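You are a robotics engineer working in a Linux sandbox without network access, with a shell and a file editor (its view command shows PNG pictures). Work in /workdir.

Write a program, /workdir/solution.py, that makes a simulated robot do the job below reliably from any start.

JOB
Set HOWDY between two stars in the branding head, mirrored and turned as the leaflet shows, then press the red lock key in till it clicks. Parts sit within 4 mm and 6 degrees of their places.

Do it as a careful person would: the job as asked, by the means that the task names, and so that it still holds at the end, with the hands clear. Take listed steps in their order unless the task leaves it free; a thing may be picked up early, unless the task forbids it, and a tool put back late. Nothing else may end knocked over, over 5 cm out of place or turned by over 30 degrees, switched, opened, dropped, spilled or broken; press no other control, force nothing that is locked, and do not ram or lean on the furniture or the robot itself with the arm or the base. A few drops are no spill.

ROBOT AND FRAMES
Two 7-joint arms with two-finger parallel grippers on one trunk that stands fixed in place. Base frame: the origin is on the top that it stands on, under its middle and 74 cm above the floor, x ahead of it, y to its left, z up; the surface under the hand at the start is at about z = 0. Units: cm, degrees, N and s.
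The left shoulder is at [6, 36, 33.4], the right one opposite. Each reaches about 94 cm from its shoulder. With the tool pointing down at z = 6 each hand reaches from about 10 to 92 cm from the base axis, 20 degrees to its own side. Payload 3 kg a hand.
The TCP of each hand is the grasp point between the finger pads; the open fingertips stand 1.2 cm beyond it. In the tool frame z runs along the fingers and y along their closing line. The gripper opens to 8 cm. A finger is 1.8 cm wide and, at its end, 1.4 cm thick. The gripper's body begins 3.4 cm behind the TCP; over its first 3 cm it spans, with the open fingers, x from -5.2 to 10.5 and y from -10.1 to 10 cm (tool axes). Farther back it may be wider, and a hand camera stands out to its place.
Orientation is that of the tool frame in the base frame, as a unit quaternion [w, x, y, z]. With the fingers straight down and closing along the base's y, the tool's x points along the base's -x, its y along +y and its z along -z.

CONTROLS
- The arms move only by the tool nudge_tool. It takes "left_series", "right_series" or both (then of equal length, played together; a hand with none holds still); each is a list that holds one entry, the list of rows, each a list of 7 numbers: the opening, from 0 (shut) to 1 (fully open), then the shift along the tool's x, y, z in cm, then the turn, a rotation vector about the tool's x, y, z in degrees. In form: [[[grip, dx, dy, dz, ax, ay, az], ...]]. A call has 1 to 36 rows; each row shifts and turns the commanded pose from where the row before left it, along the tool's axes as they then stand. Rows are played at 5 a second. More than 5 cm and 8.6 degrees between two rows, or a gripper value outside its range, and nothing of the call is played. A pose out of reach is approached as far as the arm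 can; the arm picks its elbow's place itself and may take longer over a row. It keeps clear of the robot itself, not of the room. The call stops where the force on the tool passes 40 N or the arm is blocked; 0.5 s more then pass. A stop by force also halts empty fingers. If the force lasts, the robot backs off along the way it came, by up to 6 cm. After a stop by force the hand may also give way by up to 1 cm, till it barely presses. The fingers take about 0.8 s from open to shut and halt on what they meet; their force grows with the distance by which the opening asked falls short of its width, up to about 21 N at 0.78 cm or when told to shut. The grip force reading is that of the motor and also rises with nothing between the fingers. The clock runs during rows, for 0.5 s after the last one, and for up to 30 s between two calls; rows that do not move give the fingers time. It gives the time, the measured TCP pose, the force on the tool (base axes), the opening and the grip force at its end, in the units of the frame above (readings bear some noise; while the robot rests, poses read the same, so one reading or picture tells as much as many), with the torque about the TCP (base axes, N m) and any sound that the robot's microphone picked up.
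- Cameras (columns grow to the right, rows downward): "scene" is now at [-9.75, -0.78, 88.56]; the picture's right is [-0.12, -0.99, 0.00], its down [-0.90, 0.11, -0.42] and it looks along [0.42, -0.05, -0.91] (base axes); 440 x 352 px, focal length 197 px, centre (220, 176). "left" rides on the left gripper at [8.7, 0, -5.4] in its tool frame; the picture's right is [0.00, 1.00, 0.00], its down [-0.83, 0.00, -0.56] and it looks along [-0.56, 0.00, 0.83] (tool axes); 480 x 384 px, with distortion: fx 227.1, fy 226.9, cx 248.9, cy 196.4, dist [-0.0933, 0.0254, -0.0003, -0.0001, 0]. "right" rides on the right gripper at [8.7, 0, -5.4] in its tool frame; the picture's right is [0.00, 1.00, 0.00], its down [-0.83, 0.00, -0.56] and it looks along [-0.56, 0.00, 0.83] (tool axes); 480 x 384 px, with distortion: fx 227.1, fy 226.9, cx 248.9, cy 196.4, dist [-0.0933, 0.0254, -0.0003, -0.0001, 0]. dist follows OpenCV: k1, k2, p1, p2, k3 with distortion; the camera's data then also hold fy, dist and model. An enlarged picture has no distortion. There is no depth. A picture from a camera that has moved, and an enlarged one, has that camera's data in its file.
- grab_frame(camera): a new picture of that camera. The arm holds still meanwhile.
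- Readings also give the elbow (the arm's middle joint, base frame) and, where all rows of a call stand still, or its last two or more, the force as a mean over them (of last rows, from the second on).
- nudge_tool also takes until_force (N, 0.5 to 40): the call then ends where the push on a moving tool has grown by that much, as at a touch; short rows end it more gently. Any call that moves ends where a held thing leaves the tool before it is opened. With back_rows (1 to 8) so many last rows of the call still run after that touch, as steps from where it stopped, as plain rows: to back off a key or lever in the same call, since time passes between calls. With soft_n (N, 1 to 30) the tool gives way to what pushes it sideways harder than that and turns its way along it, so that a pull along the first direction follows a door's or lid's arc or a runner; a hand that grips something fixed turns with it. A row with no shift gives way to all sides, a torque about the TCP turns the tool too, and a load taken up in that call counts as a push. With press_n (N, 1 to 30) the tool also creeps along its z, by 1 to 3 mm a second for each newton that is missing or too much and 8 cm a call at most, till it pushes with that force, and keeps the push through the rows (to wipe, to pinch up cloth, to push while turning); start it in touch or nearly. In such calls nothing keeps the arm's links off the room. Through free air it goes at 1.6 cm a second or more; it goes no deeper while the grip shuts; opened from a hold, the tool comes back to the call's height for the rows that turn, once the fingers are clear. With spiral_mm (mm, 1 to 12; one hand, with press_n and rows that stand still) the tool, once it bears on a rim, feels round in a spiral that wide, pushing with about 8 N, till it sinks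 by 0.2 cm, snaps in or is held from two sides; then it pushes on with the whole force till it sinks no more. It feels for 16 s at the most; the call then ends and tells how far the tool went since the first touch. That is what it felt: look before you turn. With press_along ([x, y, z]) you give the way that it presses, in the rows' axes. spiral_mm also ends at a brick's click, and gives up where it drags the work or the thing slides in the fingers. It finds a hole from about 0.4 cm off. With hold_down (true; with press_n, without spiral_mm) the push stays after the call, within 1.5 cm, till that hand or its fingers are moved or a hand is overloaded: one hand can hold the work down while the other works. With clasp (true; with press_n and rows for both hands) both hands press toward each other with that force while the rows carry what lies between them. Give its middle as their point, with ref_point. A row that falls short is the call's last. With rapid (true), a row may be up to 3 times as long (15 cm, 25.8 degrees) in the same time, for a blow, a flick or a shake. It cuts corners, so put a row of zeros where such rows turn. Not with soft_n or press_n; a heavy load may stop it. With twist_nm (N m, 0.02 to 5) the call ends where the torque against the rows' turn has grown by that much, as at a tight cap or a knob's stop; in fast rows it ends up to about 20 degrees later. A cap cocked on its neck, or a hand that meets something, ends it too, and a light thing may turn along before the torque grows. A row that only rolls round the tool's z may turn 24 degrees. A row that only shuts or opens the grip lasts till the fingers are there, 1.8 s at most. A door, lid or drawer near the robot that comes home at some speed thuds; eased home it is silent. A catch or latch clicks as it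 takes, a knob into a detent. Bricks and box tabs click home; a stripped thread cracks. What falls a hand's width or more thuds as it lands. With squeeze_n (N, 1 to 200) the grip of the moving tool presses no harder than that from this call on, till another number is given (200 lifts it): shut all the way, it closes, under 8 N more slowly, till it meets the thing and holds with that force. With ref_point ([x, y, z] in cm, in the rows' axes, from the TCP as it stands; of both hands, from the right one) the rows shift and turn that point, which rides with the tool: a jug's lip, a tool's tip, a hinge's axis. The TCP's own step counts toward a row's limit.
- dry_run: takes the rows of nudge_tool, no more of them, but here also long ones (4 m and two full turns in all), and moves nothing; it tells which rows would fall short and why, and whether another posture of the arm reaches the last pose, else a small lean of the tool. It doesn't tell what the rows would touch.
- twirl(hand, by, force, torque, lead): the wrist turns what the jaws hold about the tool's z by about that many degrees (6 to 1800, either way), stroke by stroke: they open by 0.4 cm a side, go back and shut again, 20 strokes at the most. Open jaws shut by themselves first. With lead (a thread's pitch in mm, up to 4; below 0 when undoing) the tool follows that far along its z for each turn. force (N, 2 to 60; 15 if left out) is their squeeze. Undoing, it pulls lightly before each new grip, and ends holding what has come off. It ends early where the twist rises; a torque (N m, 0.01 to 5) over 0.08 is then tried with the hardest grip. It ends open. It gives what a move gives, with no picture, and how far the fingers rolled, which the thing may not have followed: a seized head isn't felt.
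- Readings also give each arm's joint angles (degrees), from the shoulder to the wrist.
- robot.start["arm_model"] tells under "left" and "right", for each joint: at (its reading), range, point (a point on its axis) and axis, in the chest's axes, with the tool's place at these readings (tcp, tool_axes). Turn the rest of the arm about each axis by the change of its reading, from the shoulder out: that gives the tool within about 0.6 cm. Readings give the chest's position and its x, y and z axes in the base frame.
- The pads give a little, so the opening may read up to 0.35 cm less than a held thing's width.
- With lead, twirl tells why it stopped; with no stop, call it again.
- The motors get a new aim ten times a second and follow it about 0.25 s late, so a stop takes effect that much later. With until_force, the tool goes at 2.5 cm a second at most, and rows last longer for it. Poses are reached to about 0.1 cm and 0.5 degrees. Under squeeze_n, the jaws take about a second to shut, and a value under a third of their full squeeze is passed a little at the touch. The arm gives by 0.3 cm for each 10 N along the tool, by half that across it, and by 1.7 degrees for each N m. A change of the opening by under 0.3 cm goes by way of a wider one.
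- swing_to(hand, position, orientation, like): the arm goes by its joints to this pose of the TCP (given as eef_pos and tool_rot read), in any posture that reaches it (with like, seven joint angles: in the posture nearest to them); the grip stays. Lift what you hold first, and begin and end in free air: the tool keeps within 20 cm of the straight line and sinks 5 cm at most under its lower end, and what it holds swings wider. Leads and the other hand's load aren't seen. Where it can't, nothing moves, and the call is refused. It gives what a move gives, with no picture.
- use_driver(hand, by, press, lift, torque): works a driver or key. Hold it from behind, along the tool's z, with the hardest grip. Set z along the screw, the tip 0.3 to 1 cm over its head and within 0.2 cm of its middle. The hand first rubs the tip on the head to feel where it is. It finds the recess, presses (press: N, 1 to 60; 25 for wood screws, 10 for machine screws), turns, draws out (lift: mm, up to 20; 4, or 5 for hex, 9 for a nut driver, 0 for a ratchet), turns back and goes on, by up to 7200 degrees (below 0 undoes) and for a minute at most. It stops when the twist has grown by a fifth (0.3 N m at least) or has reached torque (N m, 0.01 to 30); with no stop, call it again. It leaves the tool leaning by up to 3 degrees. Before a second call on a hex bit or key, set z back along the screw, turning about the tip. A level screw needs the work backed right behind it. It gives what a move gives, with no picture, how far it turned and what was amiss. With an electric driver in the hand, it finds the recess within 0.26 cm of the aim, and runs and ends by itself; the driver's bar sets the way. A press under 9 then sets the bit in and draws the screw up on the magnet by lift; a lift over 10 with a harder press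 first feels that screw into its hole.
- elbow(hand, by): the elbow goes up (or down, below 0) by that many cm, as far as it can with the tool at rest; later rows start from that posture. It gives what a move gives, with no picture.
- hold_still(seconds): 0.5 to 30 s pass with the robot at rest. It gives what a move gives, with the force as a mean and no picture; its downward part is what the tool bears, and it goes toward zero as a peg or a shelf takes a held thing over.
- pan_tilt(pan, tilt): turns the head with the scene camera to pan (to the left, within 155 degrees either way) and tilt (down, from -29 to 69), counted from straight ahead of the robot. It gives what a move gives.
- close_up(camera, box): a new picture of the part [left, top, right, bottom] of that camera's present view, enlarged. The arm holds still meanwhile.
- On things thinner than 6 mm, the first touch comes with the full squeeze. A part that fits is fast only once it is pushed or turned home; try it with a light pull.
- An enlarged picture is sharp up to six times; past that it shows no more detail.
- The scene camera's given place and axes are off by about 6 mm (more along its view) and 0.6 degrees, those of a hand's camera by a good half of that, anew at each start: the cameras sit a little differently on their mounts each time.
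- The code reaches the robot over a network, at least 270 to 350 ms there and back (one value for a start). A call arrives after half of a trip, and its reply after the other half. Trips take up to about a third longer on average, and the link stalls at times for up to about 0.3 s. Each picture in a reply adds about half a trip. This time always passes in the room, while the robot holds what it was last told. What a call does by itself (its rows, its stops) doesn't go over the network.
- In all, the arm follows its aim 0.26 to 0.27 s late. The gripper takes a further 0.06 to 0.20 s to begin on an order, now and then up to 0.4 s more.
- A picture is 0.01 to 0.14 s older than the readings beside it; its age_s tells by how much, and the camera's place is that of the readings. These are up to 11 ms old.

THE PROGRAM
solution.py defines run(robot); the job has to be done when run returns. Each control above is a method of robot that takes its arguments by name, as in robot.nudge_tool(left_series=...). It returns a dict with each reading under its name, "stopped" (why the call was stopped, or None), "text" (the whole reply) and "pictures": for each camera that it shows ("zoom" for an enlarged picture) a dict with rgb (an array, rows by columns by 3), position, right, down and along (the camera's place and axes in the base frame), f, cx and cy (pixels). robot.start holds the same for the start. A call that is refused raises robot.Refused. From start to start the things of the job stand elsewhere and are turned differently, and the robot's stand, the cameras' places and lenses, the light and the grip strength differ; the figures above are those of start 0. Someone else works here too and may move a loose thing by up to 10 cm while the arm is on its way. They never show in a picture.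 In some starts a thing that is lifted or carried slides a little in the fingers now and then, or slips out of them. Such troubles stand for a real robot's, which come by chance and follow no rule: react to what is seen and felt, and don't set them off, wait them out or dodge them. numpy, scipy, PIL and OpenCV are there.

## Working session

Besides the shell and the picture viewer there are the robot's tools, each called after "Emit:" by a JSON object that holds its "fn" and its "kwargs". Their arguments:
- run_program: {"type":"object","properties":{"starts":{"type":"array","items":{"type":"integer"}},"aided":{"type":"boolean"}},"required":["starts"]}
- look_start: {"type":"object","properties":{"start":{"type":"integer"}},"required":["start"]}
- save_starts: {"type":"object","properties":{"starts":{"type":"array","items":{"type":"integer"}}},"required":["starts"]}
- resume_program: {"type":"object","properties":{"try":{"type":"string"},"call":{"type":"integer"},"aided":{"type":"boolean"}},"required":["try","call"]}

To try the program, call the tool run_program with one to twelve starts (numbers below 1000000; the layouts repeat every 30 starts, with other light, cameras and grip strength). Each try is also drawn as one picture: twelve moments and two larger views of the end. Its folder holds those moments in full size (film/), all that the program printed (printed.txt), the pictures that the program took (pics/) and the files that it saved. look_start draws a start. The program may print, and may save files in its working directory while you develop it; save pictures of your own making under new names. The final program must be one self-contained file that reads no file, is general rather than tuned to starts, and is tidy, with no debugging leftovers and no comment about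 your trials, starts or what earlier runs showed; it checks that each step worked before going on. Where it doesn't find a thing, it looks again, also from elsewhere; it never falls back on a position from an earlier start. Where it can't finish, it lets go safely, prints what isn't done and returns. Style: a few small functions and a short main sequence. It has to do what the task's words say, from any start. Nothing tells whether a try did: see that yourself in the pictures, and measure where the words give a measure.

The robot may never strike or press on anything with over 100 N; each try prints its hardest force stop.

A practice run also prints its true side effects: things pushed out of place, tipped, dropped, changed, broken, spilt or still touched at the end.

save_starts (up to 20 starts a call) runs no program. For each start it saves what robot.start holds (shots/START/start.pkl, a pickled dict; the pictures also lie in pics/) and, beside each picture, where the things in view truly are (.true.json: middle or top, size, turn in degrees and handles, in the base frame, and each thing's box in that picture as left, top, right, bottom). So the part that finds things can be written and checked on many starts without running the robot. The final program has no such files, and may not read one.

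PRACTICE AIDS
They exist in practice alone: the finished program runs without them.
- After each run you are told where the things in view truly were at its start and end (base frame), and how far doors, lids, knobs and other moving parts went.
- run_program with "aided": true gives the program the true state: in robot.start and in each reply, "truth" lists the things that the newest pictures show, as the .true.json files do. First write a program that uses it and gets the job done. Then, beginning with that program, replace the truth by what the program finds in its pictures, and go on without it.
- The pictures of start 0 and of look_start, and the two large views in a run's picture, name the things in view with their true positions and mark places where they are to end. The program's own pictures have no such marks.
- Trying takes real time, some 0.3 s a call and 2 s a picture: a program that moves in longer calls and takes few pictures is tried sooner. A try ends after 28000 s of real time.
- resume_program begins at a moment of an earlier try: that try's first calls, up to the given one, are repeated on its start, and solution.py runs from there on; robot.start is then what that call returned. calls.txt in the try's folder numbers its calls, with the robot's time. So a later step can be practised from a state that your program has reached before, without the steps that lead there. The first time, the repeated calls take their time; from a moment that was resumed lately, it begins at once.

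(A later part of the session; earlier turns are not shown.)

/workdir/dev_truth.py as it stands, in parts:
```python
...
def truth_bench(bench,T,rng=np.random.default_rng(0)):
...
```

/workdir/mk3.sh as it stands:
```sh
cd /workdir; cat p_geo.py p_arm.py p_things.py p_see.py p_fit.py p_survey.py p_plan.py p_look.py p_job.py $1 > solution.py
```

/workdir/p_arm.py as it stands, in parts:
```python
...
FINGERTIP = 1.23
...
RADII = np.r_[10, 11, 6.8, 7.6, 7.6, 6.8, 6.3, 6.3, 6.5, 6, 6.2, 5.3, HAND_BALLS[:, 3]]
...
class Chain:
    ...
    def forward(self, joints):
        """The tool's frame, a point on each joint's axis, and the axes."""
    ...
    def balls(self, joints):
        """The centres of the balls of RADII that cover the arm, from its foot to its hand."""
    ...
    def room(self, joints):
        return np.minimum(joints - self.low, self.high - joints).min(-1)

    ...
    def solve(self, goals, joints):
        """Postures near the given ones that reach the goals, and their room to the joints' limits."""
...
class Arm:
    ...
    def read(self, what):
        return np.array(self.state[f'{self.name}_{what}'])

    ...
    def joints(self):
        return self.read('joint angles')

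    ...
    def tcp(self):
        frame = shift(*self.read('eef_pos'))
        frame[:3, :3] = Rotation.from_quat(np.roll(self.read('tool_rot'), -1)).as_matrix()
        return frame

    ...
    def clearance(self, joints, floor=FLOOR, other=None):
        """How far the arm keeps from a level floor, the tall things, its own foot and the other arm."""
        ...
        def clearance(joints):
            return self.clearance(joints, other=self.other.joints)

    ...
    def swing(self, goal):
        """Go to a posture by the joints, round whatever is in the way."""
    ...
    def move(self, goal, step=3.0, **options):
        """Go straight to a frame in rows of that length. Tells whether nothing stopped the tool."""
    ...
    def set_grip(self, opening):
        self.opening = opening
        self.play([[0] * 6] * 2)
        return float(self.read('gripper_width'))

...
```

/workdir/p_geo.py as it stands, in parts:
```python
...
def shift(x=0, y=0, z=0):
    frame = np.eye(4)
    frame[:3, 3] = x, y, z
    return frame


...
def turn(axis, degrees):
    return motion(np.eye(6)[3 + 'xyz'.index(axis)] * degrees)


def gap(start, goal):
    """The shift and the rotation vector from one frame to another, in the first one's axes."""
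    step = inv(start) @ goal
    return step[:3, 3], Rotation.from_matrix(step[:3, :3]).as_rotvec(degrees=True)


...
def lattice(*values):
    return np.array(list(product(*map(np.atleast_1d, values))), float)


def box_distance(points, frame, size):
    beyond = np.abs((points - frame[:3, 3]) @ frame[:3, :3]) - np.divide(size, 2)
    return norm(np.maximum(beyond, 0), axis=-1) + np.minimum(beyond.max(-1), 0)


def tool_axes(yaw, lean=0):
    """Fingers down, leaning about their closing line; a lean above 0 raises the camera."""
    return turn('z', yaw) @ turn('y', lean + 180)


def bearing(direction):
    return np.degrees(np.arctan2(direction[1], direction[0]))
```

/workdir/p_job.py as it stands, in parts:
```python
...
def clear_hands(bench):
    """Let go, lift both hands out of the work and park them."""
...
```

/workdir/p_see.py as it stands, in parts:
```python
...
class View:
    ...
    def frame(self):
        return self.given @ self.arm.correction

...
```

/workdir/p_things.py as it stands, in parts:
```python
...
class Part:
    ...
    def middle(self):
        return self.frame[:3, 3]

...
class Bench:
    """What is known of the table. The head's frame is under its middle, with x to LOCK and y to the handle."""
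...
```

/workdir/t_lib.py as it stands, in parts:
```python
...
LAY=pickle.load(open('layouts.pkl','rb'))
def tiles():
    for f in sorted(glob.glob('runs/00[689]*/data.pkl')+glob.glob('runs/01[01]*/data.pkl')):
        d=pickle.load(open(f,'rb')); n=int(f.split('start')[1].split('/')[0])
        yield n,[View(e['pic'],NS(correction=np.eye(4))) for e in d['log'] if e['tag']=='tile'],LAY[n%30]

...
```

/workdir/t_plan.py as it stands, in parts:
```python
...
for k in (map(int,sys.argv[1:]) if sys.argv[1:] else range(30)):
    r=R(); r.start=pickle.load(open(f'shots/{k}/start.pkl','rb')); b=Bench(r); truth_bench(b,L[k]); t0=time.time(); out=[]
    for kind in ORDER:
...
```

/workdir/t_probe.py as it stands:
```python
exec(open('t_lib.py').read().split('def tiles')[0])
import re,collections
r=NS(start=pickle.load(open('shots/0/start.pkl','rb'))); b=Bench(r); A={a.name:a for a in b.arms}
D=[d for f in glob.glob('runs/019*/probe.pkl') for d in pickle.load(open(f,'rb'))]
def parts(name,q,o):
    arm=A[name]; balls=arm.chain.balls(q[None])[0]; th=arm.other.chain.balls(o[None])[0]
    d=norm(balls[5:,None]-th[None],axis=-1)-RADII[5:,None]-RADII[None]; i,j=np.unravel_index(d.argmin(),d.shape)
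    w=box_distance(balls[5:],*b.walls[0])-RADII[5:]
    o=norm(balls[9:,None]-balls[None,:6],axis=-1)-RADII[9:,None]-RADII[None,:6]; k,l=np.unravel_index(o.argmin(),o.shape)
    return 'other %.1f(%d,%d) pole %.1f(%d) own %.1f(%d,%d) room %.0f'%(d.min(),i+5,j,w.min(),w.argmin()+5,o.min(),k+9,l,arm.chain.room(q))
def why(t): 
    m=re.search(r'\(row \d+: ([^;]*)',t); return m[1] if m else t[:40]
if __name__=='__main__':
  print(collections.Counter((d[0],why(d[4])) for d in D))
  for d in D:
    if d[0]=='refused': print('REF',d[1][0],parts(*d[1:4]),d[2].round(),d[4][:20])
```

```bash
cd /workdir && cat > t_x.py <<'E'
exec(open('t_lib.py').read().split('def tiles')[0])
np.set_printoptions(precision=1,suppress=True,linewidth=170)
rng=np.random.default_rng(0)
for k,xy in((15,(19.6,38.7)),(16,(15.4,44.1)),(28,(15.9,-29.5))):
    b=Bench(NS(start=pickle.load(open(f'shots/{k}/start.pkl','rb')))); truth_bench(b,LAY[k])
    p=min(b.loose,key=lambda p:norm(p.middle[:2]-xy)); print(k,p.middle,'yaw',bearing(p.frame[:,0]),p.frame[2,:3], 'base bearing',[bearing(p.middle-a.chain.points[0]).round() for a in b.arms])
    for a in b.arms:
        be=np.clip(bearing(p.middle-a.chain.points[0]),-55,55); a.home=np.array([be*np.sign(a.chain.axes[0,2]),-20,(100*a.side-be)*np.sign(a.chain.axes[2,2]),125,0,70,0])
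    YL=lattice(range(0,360,15),(0,25,-25,-38,38,44,50))
    T=np.array([shift(*p.middle[:2],1.0+.9*abs(np.sin(np.radians(l))))@tool_axes(y,l)@shift(z=-FINGERTIP) for y,l in YL])
    for a in b.arms:
        N=40; G=np.repeat(T,N,0); q=rng.uniform(a.chain.low+10,a.chain.high-10,(len(G),7)); q[:,3]=rng.uniform(60,165,len(G))
        for _ in range(2): q,room=a.chain.solve(G,q)
        ok=room>3; cl=np.where(ok,a.clearance(q,-9),-99); q0=q.copy()
        q,r2=a.chain.solve(shift(z=4.5)@G,q); cl=np.minimum(cl,a.clearance(q,-9))
        q,r3=a.chain.solve(shift(z=9)@G,q); cl=np.minimum(cl,a.clearance(q)); room=np.minimum(room,np.minimum(r2,r3))
        val=np.minimum(cl,(room-5)/3); seen=set(); n=0
        for i in np.argsort(-val):
            if i//N in seen: continue
            seen.add(i//N); n+=1
            if n>6: break
            print('  ',a.name[0],YL[i//N],'cl %.1f room %.0f'%(cl[i],room[i]),q0[i].round())
E
OMP_NUM_THREADS=1 python3 t_x.py
```

```text
15 [19.6 38.7  1.2] yaw -37.0 [0. 0. 1.] base bearing [np.float64(11.0), np.float64(80.0)]
   l [15. 50.] cl 0.5 room 7 [ 102.  -32. -131.  161.  -35.   58.   28.]
   l [ 0. 50.] cl 0.5 room 7 [-125.  -29.  134.  162.   28.   54.  -26.]
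   l [30. 50.] cl 0.5 room 7 [-72.  25.  41. 164. -18.  50.  21.]
   l [345.  50.] cl 0.4 room 6 [-62.  31.  49. 162. -45.  62.  23.]
   l [45. 50.] cl 0.4 room 6 [  67.  -49. -123.  162.  -46.   61.   48.]
   l [330.  50.] cl 0.3 room 6 [-64.  37.  55. 162. -57.  70.  26.]
   r [180. -38.] cl 1.4 room 11 [-119.  -88. -142.   27.   -3.   82. -111.]
   r [165. -38.] cl 0.8 room 8 [-142.  -91. -112.   60.  -38.   62.  -86.]
   r [345.  50.] cl 0.4 room 26 [62. 73. 12. 54. 41. 68. 61.]
   r [330.  50.] cl 0.3 room 30 [47. 69. 35. 74. 27. 43. 71.]
   r [165. -25.] cl 0.2 room 7 [-142.  -92. -107.   62.  -58.   65.  -75.]
   r [180. -25.] cl 0.2 room 10 [-134.  -89. -113.   49.  -48.   74.  -95.]
16 [15.2 43.9  1.2] yaw -174.0 [0. 0. 1.] base bearing [np.float64(41.0), np.float64(83.0)]
   l [210. -38.] cl -0.3 room 2 [  30.  -84. -115.  167.  -85.  104. -131.]
   l [195. -38.] cl -0.9 room 2 [-146.   90.   64.  168.  -91.  114. -138.]
   l [45. 50.] cl -1.2 room 5 [-113.   34.   51.  164.  -39.   58.   31.]
   l [30. 50.] cl -1.2 room 4 [-143.  -35.  128.  164.   40.   58.  -34.]
   l [60. 50.] cl -1.3 room 2 [-153.   74.   61.  160.  -67.   90.   58.]
   l [240. -38.] cl -0.6 room 1 [  14.  -82. -118.  168.  -82.   95. -120.]
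   r [330.  50.] cl -3.7 room 24 [60. 75. 28. 58. 32. 47. 74.]
   r [165. -38.] cl -4.0 room 6 [ 62.  93.  53.  27. -16.  70. -94.]
   r [345.  38.] cl -4.0 room 6 [ 62.  93.  52.  27. -16.  70.  86.]
   r [330.  44.] cl -4.3 room 7 [-137.  -92. -115.   59.  -32.   47.  103.]
   r [150. -38.] cl -5.1 room 7 [-136.  -92. -113.   57.  -41.   50.  -70.]
   r [315.  50.] cl -6.1 room 16 [ 42.  83.  54.  74.  -8.  23. 102.]
28 [ 15.9 -29.5   1.1] yaw -22.0 [-1.  0.  0.] base bearing [np.float64(-81.0), np.float64(33.0)]
   l [210. -38.] cl -0.3 room 41 [ 36.  58.  42. 105.   9.  24. -96.]
   l [225. -38.] cl -0.6 room 17 [-132.  -50. -147.  109.   43.   15. -109.]
   l [195. -38.] cl -0.8 room 17 [ 20.  82.  64.  95. -41.  47. -79.]
   l [240. -38.] cl -1.2 room 3 [  58.   60.   11.   82. -126.  -27.   75.]
   l [180. -38.] cl -1.4 room 22 [-138.  -62. -142.   87.    2.   53. -114.]
   l [30. 50.] cl -1.5 room 19 [-139.  -55. -145.  102.   42.   33.   56.]
   r [30. 50.] cl -1.5 room 4 [ 142.  -33. -129.  164.  -40.   58.   31.]
   r [45. 50.] cl -1.5 room 4 [ 97.  26. -44. 166.  27.  51. -24.]
   r [15. 50.] cl -1.5 room 4 [-53.  39.  54. 164. -42.  58.  38.]
   r [60. 50.] cl -1.6 room 2 [-158.  -18. -161.  167.  -25.   49.    9.]
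   r [ 0. 50.] cl -1.6 room 2 [-17.  19.  27. 169.   2.  44.  11.]
   r [75. 50.] cl -1.7 room 1 [ 88.  18. -27. 170.  -7.  43. -10.]
```

```bash
cd /workdir && python3 - <<'E'
import pickle,numpy as np
L=pickle.load(open('layouts.pkl','rb'))
for k in range(30):
    d=[min(np.hypot(t['centre'][0]-6,t['centre'][1]-s*36) for t in L[k] if 'type' in t['name'] or 'key' in t['name']) for s in(1,-1)]
    print(k,'%.0f %.0f'%tuple(d),end=' | ')
E
cat > exp3.py <<'E'
import pickle,time,re
np.set_printoptions(precision=1,suppress=True,linewidth=170)
def run(robot):
    b=Bench(robot); L,R=b.arms; D=[]; rng=np.random.default_rng()
    b.walls[1:] = [(shift(75, 0, 13), (40, 200, 26))]
    clear_hands(b); out=open('out.txt','w')
    for arm in (R,L):
        base=arm.chain.points[0]*(1,1,0)
        for be,(lean,dy) in product((-33,11,41),((50,0),(58,0),(50,25),(50,-25))):
            be*=arm.side
            def tool(r,z=3.6): return shift(*base)@turn('z',be)@shift(r,0,z)@tool_axes(dy,lean)
            N=60; q=rng.uniform(arm.chain.low+10,arm.chain.high-10,(N,7)); q[:,3]=rng.uniform(100,165,N); G=np.array([tool(13)]*N)
            for _ in range(2): q,room=arm.chain.solve(G,q)
            q,r2=arm.chain.solve(np.array([tool(17,11)]*N),q)
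            val=np.where(arm.clearance(q)>0,np.minimum(room,r2),-99)-np.abs(q[:,2])/100; q=q[val.argmax()]
            if val.max()<-5: print(arm.name,be,lean,dy,'none',file=out); continue
            try: arm.swing(q); arm.set_grip(3)
            except Setback as e: print(arm.name,be,lean,dy,q.round(),e,file=out,flush=True); continue
            top=arm.tcp; arm.move(tool(17),1.5,until_force=8)
            way,tw=gap(arm.tcp,tool(7))
            txt=robot.dry_run(**{arm.name+'_series':[[[.4,*way/10,*tw/10]]*10]})['text']; m=re.search(r'\(row \d+: ([^;]*)',txt)
            arm.move(tool(7),.7,until_force=8); g=gap(tool(norm(arm.tcp[:2,3]-base[:2])),arm.tcp)
            print(arm.name,be,lean,dy,'r %.1f'%norm(arm.tcp[:2,3]-base[:2]),'off %.1f %.1f'%(norm(g[0]),norm(g[1])),q.round(),arm.joints.round(),'cl %.1f'%arm.clearance(arm.joints[None],-9)[0],m and m[1],(arm.state['stopped'] or '')[:40],file=out,flush=True)
            D.append(('end',arm.name,arm.joints,arm.other.joints,txt,norm(arm.tcp[:3,3]-tool(7)[:3,3]),arm.state['stopped']))
            arm.move(tool(17),1.5); arm.move(top); pickle.dump(D,open('probe.pkl','wb'))
E
sh mk3.sh exp3.py
```

```text
0 20 27 | 1 19 18 | 2 26 15 | 3 14 32 | 4 22 18 | 5 29 20 | 6 13 18 | 7 27 19 | 8 17 25 | 9 29 14 | 10 16 18 | 11 15 21 | 12 21 18 | 13 25 25 | 14 23 20 | 15 14 32 | 16 12 40 | 17 21 21 | 18 21 26 | 19 17 26 | 20 24 20 | 21 19 28 | 22 14 17 | 23 26 16 | 24 24 26 | 25 33 17 | 26 14 30 | 27 15 26 | 28 27 12 | 29 18 17 | 
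```

Emit:
{"fn": "run_program", "kwargs": {"starts": [13]}}

```text
start 13: the program ran to its end; ended at 553 s after 238 calls; force stops 0; side effects: none; picture: runs/020_start13/film.png
truly, at the start (base frame, cm): branding head middle [39.4, 6.5, 1.4], turned -90.0 degrees; letter d type middle [44.4, 19.9, 1.2], turned -136.0 degrees; howdy hat brand leaflet middle [62.6, 5.5, 13.3], turned -94.0 degrees; letter e type middle [37.6, 25.3, 2.0], turned -90.0 degrees; letter a type middle [37.6, 35.7, 2.0], turned -90.0 degrees; type board middle [34.0, 30.5, 0.4], turned -90.0 degrees; type board middle [39.1, -17.1, 0.4], turned -86.0 degrees
truly, at the end (base frame, cm): branding head middle [39.4, 6.5, 1.4], turned -90.0 degrees; letter d type middle [44.4, 19.9, 1.2], turned -136.0 degrees; letter a type middle [37.6, 35.7, 2.0], turned -90.0 degrees; type board middle [34.0, 30.5, 0.4], turned -90.0 degrees; bead board middle [34.0, 64.0, 0.8], turned -90.0 degrees; letter e type middle [37.6, 25.3, 2.0], turned -90.0 degrees; bare hat pin middle [35.0, 84.0, 10.0], turned -90.0 degrees; sample hat pin middle [51.5, 75.5, 11.5], turned -90.0 degrees
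```

```bash
cd /workdir && cat runs/020_start13/out.txt | cut -c1-230
```

```text
right 33.0 50 0 r 12.8 off 0.1 0.3 [-70.  79.  80. 157. -54. 107.  55.] [-69.  74.  65. 161. -68.  96.  52.] cl -1.3 the arm would meet the robot's body 
right 33.0 58 0 r 11.9 off 0.1 0.3 [-64.  78.  77. 152. -49. 109.  55.] [-64.  73.  62. 157. -61.  98.  52.] cl -0.6 the arm would meet the robot's body 
right 33.0 50 25 r 13.2 off 0.1 0.1 [122. -79. -98. 157. -60. 115.  45.] [ 124.  -75. -114.  160.  -72.  104.   44.] cl -0.9 the arm would meet the robot's body 
right 33.0 50 -25 r 13.2 off 0.1 0.1 [-84.  80.  78. 159. -52.  98.  65.] [-83.  73.  63. 162. -64.  88.  60.] cl -0.9 the arm would meet the robot's body 
right -11.0 50 0 r 12.5 off 0.1 0.4 [ 92.  79. -80. 157.  54. 107. -55.] [ 91.  73. -65. 161.  68.  96. -52.] cl -1.8 the arm would meet the robot's body 
right -11.0 58 0 r 11.6 off 0.2 0.3 [-108.   78.   77.  152.  -49.  109.   55.] [-108.   73.   61.  157.  -62.   98.   52.] cl -0.9 the arm would meet the robot's body 
right -11.0 50 25 r 12.7 off 0.1 0.1 [-102.   79.   82.  157.  -60.  115.   45.] [-100.   74.   66.  161.  -72.  104.   45.] cl -1.4 the arm would meet the robot's body 
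right -11.0 50 -25 r 12.7 off 0.0 0.3 [-100.  -79.   98.  157.   60.  115.  -45.] [-102.  -74.  114.  161.   72.  103.  -44.] cl -1.4 the arm would meet the robot's body 
right -41.0 50 0 r 12.0 off 0.1 0.2 [ 62.  79. -80. 157.  54. 107. -55.] [ 62.  74. -64. 162.  68.  96. -52.] cl -2.0 the arm would meet the robot's body 
right -41.0 58 0 r 11.1 off 0.2 0.2 [ 56.  78. -77. 152.  49. 109. -55.] [ 56.  73. -61. 158.  63.  98. -52.] cl -1.4 the arm would meet the robot's body 
right -41.0 50 25 r 12.3 off 0.1 0.2 [-132.   79.   82.  157.  -60.  115.   45.] [-130.   74.   66.  162.  -73.  103.   45.] cl -1.8 the arm would meet the robot's body 
right -41.0 50 -25 r 12.3 off 0.2 0.2 [ 50.  79. -82. 157.  60. 115. -45.] [ 49.  75. -66. 162.  73. 104. -45.] cl -1.8 the arm would meet the robot's body 
left -33.0 50 0 r 12.8 off 0.1 0.3 [-70.  79.  80. 157. -55. 107.  55.] [-68.  74.  65. 160. -67.  96.  53.] cl -1.2 the arm would meet the robot's body 
left -33.0 58 0 r 12.0 off 0.1 0.4 [-64.  78.  77. 152. -49. 109.  55.] [-64.  73.  62. 157. -62.  98.  52.] cl -0.5 the arm would meet the robot's body 
left -33.0 50 25 r 13.2 off 0.2 0.3 [-84.  80.  78. 159. -52.  98.  65.] [-83.  73.  62. 162. -65.  88.  60.] cl -1.0 the arm would meet the robot's body 
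left -33.0 50 -25 r 13.2 off 0.1 0.1 [-58.  79.  82. 157. -60. 115.  45.] [-55.  76.  66. 160. -72. 104.  45.] cl -0.9 the arm would meet the robot's body 
left 11.0 50 0 r 12.4 off 0.1 0.2 [-114.   79.   80.  157.  -55.  107.   55.] [-113.   73.   65.  161.  -68.   96.   52.] cl -1.6 the arm would meet the robot's body 
left 11.0 58 0 r 11.6 off 0.1 0.4 [  71.  -78. -103.  152.  -50.  109.   55.] [  72.  -73. -118.  157.  -62.   98.   52.] cl -0.8 the arm would meet the robot's body 
left 11.0 50 25 r 12.8 off 0.1 0.2 [ 80.  79. -82. 157.  60. 115. -45.] [ 78.  75. -66. 161.  73. 104. -44.] cl -1.3 the arm would meet the robot's body 
left 11.0 50 -25 r 12.8 off 0.1 0.4 [-102.   79.   82.  157.  -60.  115.   45.] [-100.   74.   66.  161.  -72.  104.   45.] cl -1.4 the arm would meet the robot's body 
left 41.0 50 0 r 12.0 off 0.1 0.1 [ 62.  79. -80. 157.  55. 107. -55.] [ 62.  73. -64. 162.  68.  96. -52.] cl -2.0 the arm would meet the robot's body 
left 41.0 58 0 r 11.2 off 0.0 0.0 [ 56.  78. -77. 152.  49. 109. -55.] [ 57.  73. -61. 158.  62.  98. -52.] cl -1.3 the arm would meet the robot's body 
left 41.0 50 25 r 12.3 off 0.1 0.6 [ 50.  79. -82. 157.  60. 115. -45.] [ 49.  75. -66. 162.  73. 104. -45.] cl -1.8 the arm would meet the robot's body 
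left 41.0 50 -25 r 12.3 off 0.1 0.1 [-132.   79.   82.  157.  -60.  115.   45.] [-130.   75.   66.  162.  -72.  104.   45.] cl -1.7 the arm would meet the robot's body 
```

```bash
cd /workdir && cp bak1/p_arm.py p_arm.py && sed -i "s#runs/019\*/probe.pkl#runs/0[12][90]*/probe.pkl#" t_probe.py && cat > t_x.py <<'E'
exec(open('t_probe.py').read().split("if __name__")[0])
np.set_printoptions(precision=1,suppress=True,linewidth=170)
def get(d):
    arm=A[d[1]]; balls=arm.chain.balls(d[2][None])[0]; th=arm.other.chain.balls(d[3][None])[0]
    w=(box_distance(balls[5:],*b.walls[0])-RADII[5:]).min()
    return balls,th,arm.chain.forward(d[2][None])[0][0],arm.side,w
def pack(S): return [np.array([x[i] for x in S]) for i in range(4)]
B=pack([x for x in [get(d) for d in D if d[0]=='end' and 'meet' in why(d[4])] if x[4]>-3.5])
OK=pack([get(d) for d in D if d[0]=='ok' or d[0]=='end' and d[5]<.5])
RF=pack([get(d) for d in D if d[0]=='refused' and 'swing_to' in d[4]])
sym=np.arange(23); sym[4]=3; sym[7]=6; sym[15]=12; sym[14]=13; sym[17]=16
def cl(S,x,arg=False):
    r=RADII+x[sym]; balls,th,T,side=[s.copy() for s in S]
    for k,o in((1,x[23:26]),(0,x[28:31])):
        balls[:,k]+=o*np.c_[side*0+1,side,side*0+1]; th[:,k]+=o*np.c_[side*0+1,-side,side*0+1]
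    balls[:,18]+=T[:,:3,:3]@[x[26],0,x[27]]
    o=norm(balls[:,5:,None]-th[:,None,:6],axis=-1); own=norm(balls[:,5:,None]-balls[:,None,:6],axis=-1); own[:,:4]=99
    G=np.minimum(o,own)-r[5:,None]-r[None,:6]
    return [divmod(int(g.argmin())+30,6) for g in G] if arg else G.min((1,2))
def res(x): return np.r_[cl(B,x),np.minimum(cl(OK,x),0),.25*x]
x=least_squares(res,np.zeros(31),loss='soft_l1').x
print(RADII);print(RADII+x[sym],x[23:]); c=cl(B,x); a=cl(B,x,True)
print('B',[(round(float(c[i]),1),a[i]) for i in np.argsort(c)]);print('OK',np.sort(cl(OK,x))[:40]);print('RF',np.sort(cl(RF,x)))
E
python3 t_x.py | cut -c1-1500
```

```text
[9.5 7.  7.  6.3 6.3 6.5 6.3 6.3 6.5 6.  5.3 5.3 4.  4.  4.  4.  2.6 2.6 3.5 3.  5.  5.  5. ]
[10.5  9.   5.3  6.7  6.7  6.7  6.3  6.3  6.5  6.   6.2  5.3  3.8  4.   4.   3.8  2.5  2.5  2.8  3.1  5.   6.6  5.4] [ 0.6 -0.8  0.8  0.1  0.7  1.2 -0.6  0.2]
B [(-1.2, (12, 2)), (-1.1, (12, 1)), (-0.9, (15, 2)), (-0.8, (15, 4)), (-0.8, (17, 1)), (-0.7, (22, 4)), (-0.6, (15, 1)), (-0.5, (21, 4)), (-0.5, (15, 1)), (-0.5, (12, 1)), (-0.4, (18, 2)), (-0.4, (10, 4)), (-0.3, (17, 0)), (-0.2, (18, 1)), (-0.2, (18, 1)), (-0.2, (17, 0)), (-0.2, (18, 1)), (-0.2, (21, 3)), (-0.2, (12, 1)), (-0.1, (16, 0)), (-0.1, (18, 1)), (-0.1, (18, 3)), (-0.1, (18, 1)), (-0.1, (18, 1)), (-0.1, (16, 0)), (-0.1, (22, 3)), (-0.1, (15, 4)), (-0.0, (18, 4)), (-0.0, (17, 0)), (-0.0, (17, 0)), (0.0, (18, 1)), (0.0, (21, 3)), (0.0, (16, 0)), (0.0, (21, 3)), (0.0, (10, 5)), (0.0, (18, 1)), (0.1, (22, 5)), (0.1, (12, 2)), (0.1, (17, 0)), (0.1, (17, 0)), (0.1, (16, 0)), (0.1, (16, 0)), (0.1, (18, 1)), (0.1, (19, 1)), (0.1, (17, 0)), (0.1, (12, 1)), (0.1, (12, 1)), (0.1, (16, 0)), (0.1, (21, 4)), (0.2, (16, 0)), (0.2, (18, 1)), (0.2, (18, 1)), (0.3, (18, 1)), (0.3, (15, 1)), (0.3, (12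, 1)), (0.3, (12, 1)), (0.4, (22, 3)), (0.4, (22, 5)), (0.4, (15, 2)), (0.4, (21, 4)), (0.5, (15, 1)), (0.6, (12, 2)), (0.6, (12, 1)), (0.7, (17, 1)), (0.7, (22, 4)), (0.8, (12, 1)), (1.0, (10, 4)), (1.0, (21, 4)), (1.1, (18, 4)), (1.1, (15, 2))]
OK [-0.6 -0.5 -0.4 -0.2 -0.1 -0.1  0.1  0.2  0.2  0.3  0.4  0.4  0.6  0.6  0.6  0.6  0.7  0.7  0.8  0.9  0.9  1.   1.1  1.1  1.2  1.3  1.3  1.4  1.5  1.5  1.6  1.6  1.7
  1.7  1.9  1.9  1.9  2.   2.1  2.1]
RF [-2.1 -1.7 -1.6 -1.  -1.  -0.7 -0.7 -0.7 -0.6 -0.6 -0.5 -0.3 -0.2 -0.1  0.   0.   0.1  0.4  0.4  0.5  0.7  1.2  1.5  1.5  1.8  2.3  2.5  4.3  5.7  6.1  7.5  7.6 10.5
 15.6 17.3]
```

```bash
cd /workdir && python3 - <<'E'
import cv2,numpy as np
a=cv2.imread('runs/017_start104/sheet2.jpg'); b=cv2.imread('runs/017_start118/sheet0.jpg')
cv2.imwrite('pics/a.png',np.vstack([a[208*2:208*5],b[208*3:208*6]]))
E
awk '$1>770 && $1<1000' runs/017_start104/log.txt | cut -c1-200; awk '$1>380 && $1<420' runs/017_start118/log.txt | cut -c1-200; python3 -c "
import pickle
L=pickle.load(open('layouts.pkl','rb'))
for k in (14,28):
  print([(t['name'][:9],t['centre'],t['yaw']) for t in L[k] if t.get('tilt') and t['size'][0]<4])"
```

```text
  778    best_fit 2 8 L s 0.58 [24.82 22.98  0.6 ] [-1.  0.  0.] 13 #78
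  778    best_fit 2 1 L s 0.56 [24.82 22.98  0.6 ] [-1.  0.  0.] 14 #79
  796    best_fit 3 8 L s 0.51 [24.89 22.75  1.4 ] [-1.  0.  0.] 15 #80
  796    best_fit 3 1 L s 0.50 [24.89 22.75  1.4 ] [-1.  0.  0.] 15 #81
  801    best_fit 4 8 L s 0.70 [24.85 23.12  0.6 ] [-1.  0.  0.] 14 #82
  801    best_fit 4 1 L s 0.68 [24.85 23.12  0.6 ] [-1.  0.  0.] 14 #83
  814    best_fit 5 8 L s 0.25 [25.25 23.17  1.15] [0. 0. 1.] 12 #84
  814    best_fit 5 1 L s 0.25 [25.25 23.17  1.15] [0. 0. 1.] 13 #85
  835    best_fit 6 8 L s 0.26 [25.16 23.22  1.  ] [ 0. -1.  0.] 6 #86
  835    best_fit 6 1 L s 0.31 [25.23 23.1   1.  ] [ 0. -1.  0.] 12 #87
  835    best_fit 6 54 D s 0.85 [24.86 23.06  0.8 ] [-1.  0.  0.] 14 #88
  835 parts [('W', 41.8, -11.7, 1), ('star', 47.3, 26.0, 1), ('H', 13.8, 5.9, 1), ('A', 37.7, 25.7, 1), ('L', 30.4, 20.4, 1), ('O', 49.8, -19.9, 1), ('E', 37.7, 15.5, 1), ('key', 29.6, -12.3, 0), ('D'
  854    best_fit 2 1 D s 0.64 [24.85 23.02  0.8 ] [-1.  0.  0.] 14 #89
  854    best_fit 2 8 L s 0.61 [24.79 22.99  0.6 ] [-1.  0.  0.] 14 #90
  854    best_fit 2 1 L s 0.59 [24.78 22.99  0.6 ] [-1.  0.  0.] 14 #91
  870    best_fit 3 1 D s 0.75 [24.85 23.06  0.8 ] [-1.  0.  0.] 15 #92
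  870 PLAN D right cost 1.3 last False [ 45.   -46.75   0.8 ] lean -0 grip [-0.98 -0.    0.  ] [  42.   35.   31.  111.  -27.   42. -105.]
  880    relocate s 0.75 [ 0.   -0.   -0.08] [-0.6  0.   0. ] #93
  886    relocate s 0.73 [ 0.   -0.03  0.01] [ 0.2  0.  -0. ] #94
  895      grip 1.95
  909      move right {'until_force': 2.5} step 0.2 left [ 0.03 -0.01 -0.65] F [0.1 0.1 0.6] stopped in row 15 (right hand): the forc 
  931    best_fit 2 1 D s 1.10 [ 44.99 -46.75   0.8 ] [-1.  0.  0.] 0 #95
  931 PLAN D right cost 4.1 last False [ 35.   -42.75   1.25] lean -32 grip [-1.27 -0.    0.65] [  -6.    5.   -4.  151.  140.    9. -149.]
  942    relocate s 0.76 [ 0.   -0.03  0.12] [0.1 0.  0. ] #96
  947    relocate s 0.68 [ 0.   -0.02 -0.16] [-0.1  0.   0. ] #97
  953      grip 1.93
  970      move right {'until_force': 2.5} step 0.2 left [ 0.02  0.08 -0.6 ] F [0.3 0.  0.1] stopped in row 15 (right hand): the forc 
  997    best_fit 2 1 D s 0.69 [ 35.29 -42.89   1.15] [-0.  0.  1.] 179 #98
  997    best_fit 2 8 L s 0.51 [ 35.44 -42.89   1.15] [0. 0. 1.] -179 #99
  997    best_fit 2 1 L s 0.51 [ 35.44 -42.88   1.15] [0. 0. 1.] 180 #100
  997 SETBACK swing_to was refused: it found no way there; nothing moved
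  384    best_fit 5 8 L s 0.43 [28.65 13.31  1.15] [0. 0. 1.] -155 #28
  384    best_fit 5 1 L s 0.43 [28.66 13.31  1.15] [0. 0. 1.] -155 #29
  384    best_fit 5 54 star s 0.90 [28.33 13.12  1.15] [ 0.  0. -1.] -65 #30
  414 SETBACK swing_to was refused: it found no way there; nothing moved
[('lock key', [29.6, -12.3, 0.7], -38.0), ('letter d ', [24.7, 23.0, 0.8], 35.0)]
[('star type', [28.4, 13.1, 1.1], 104.0), ('star type', [15.9, -29.5, 1.1], -22.0)]
```

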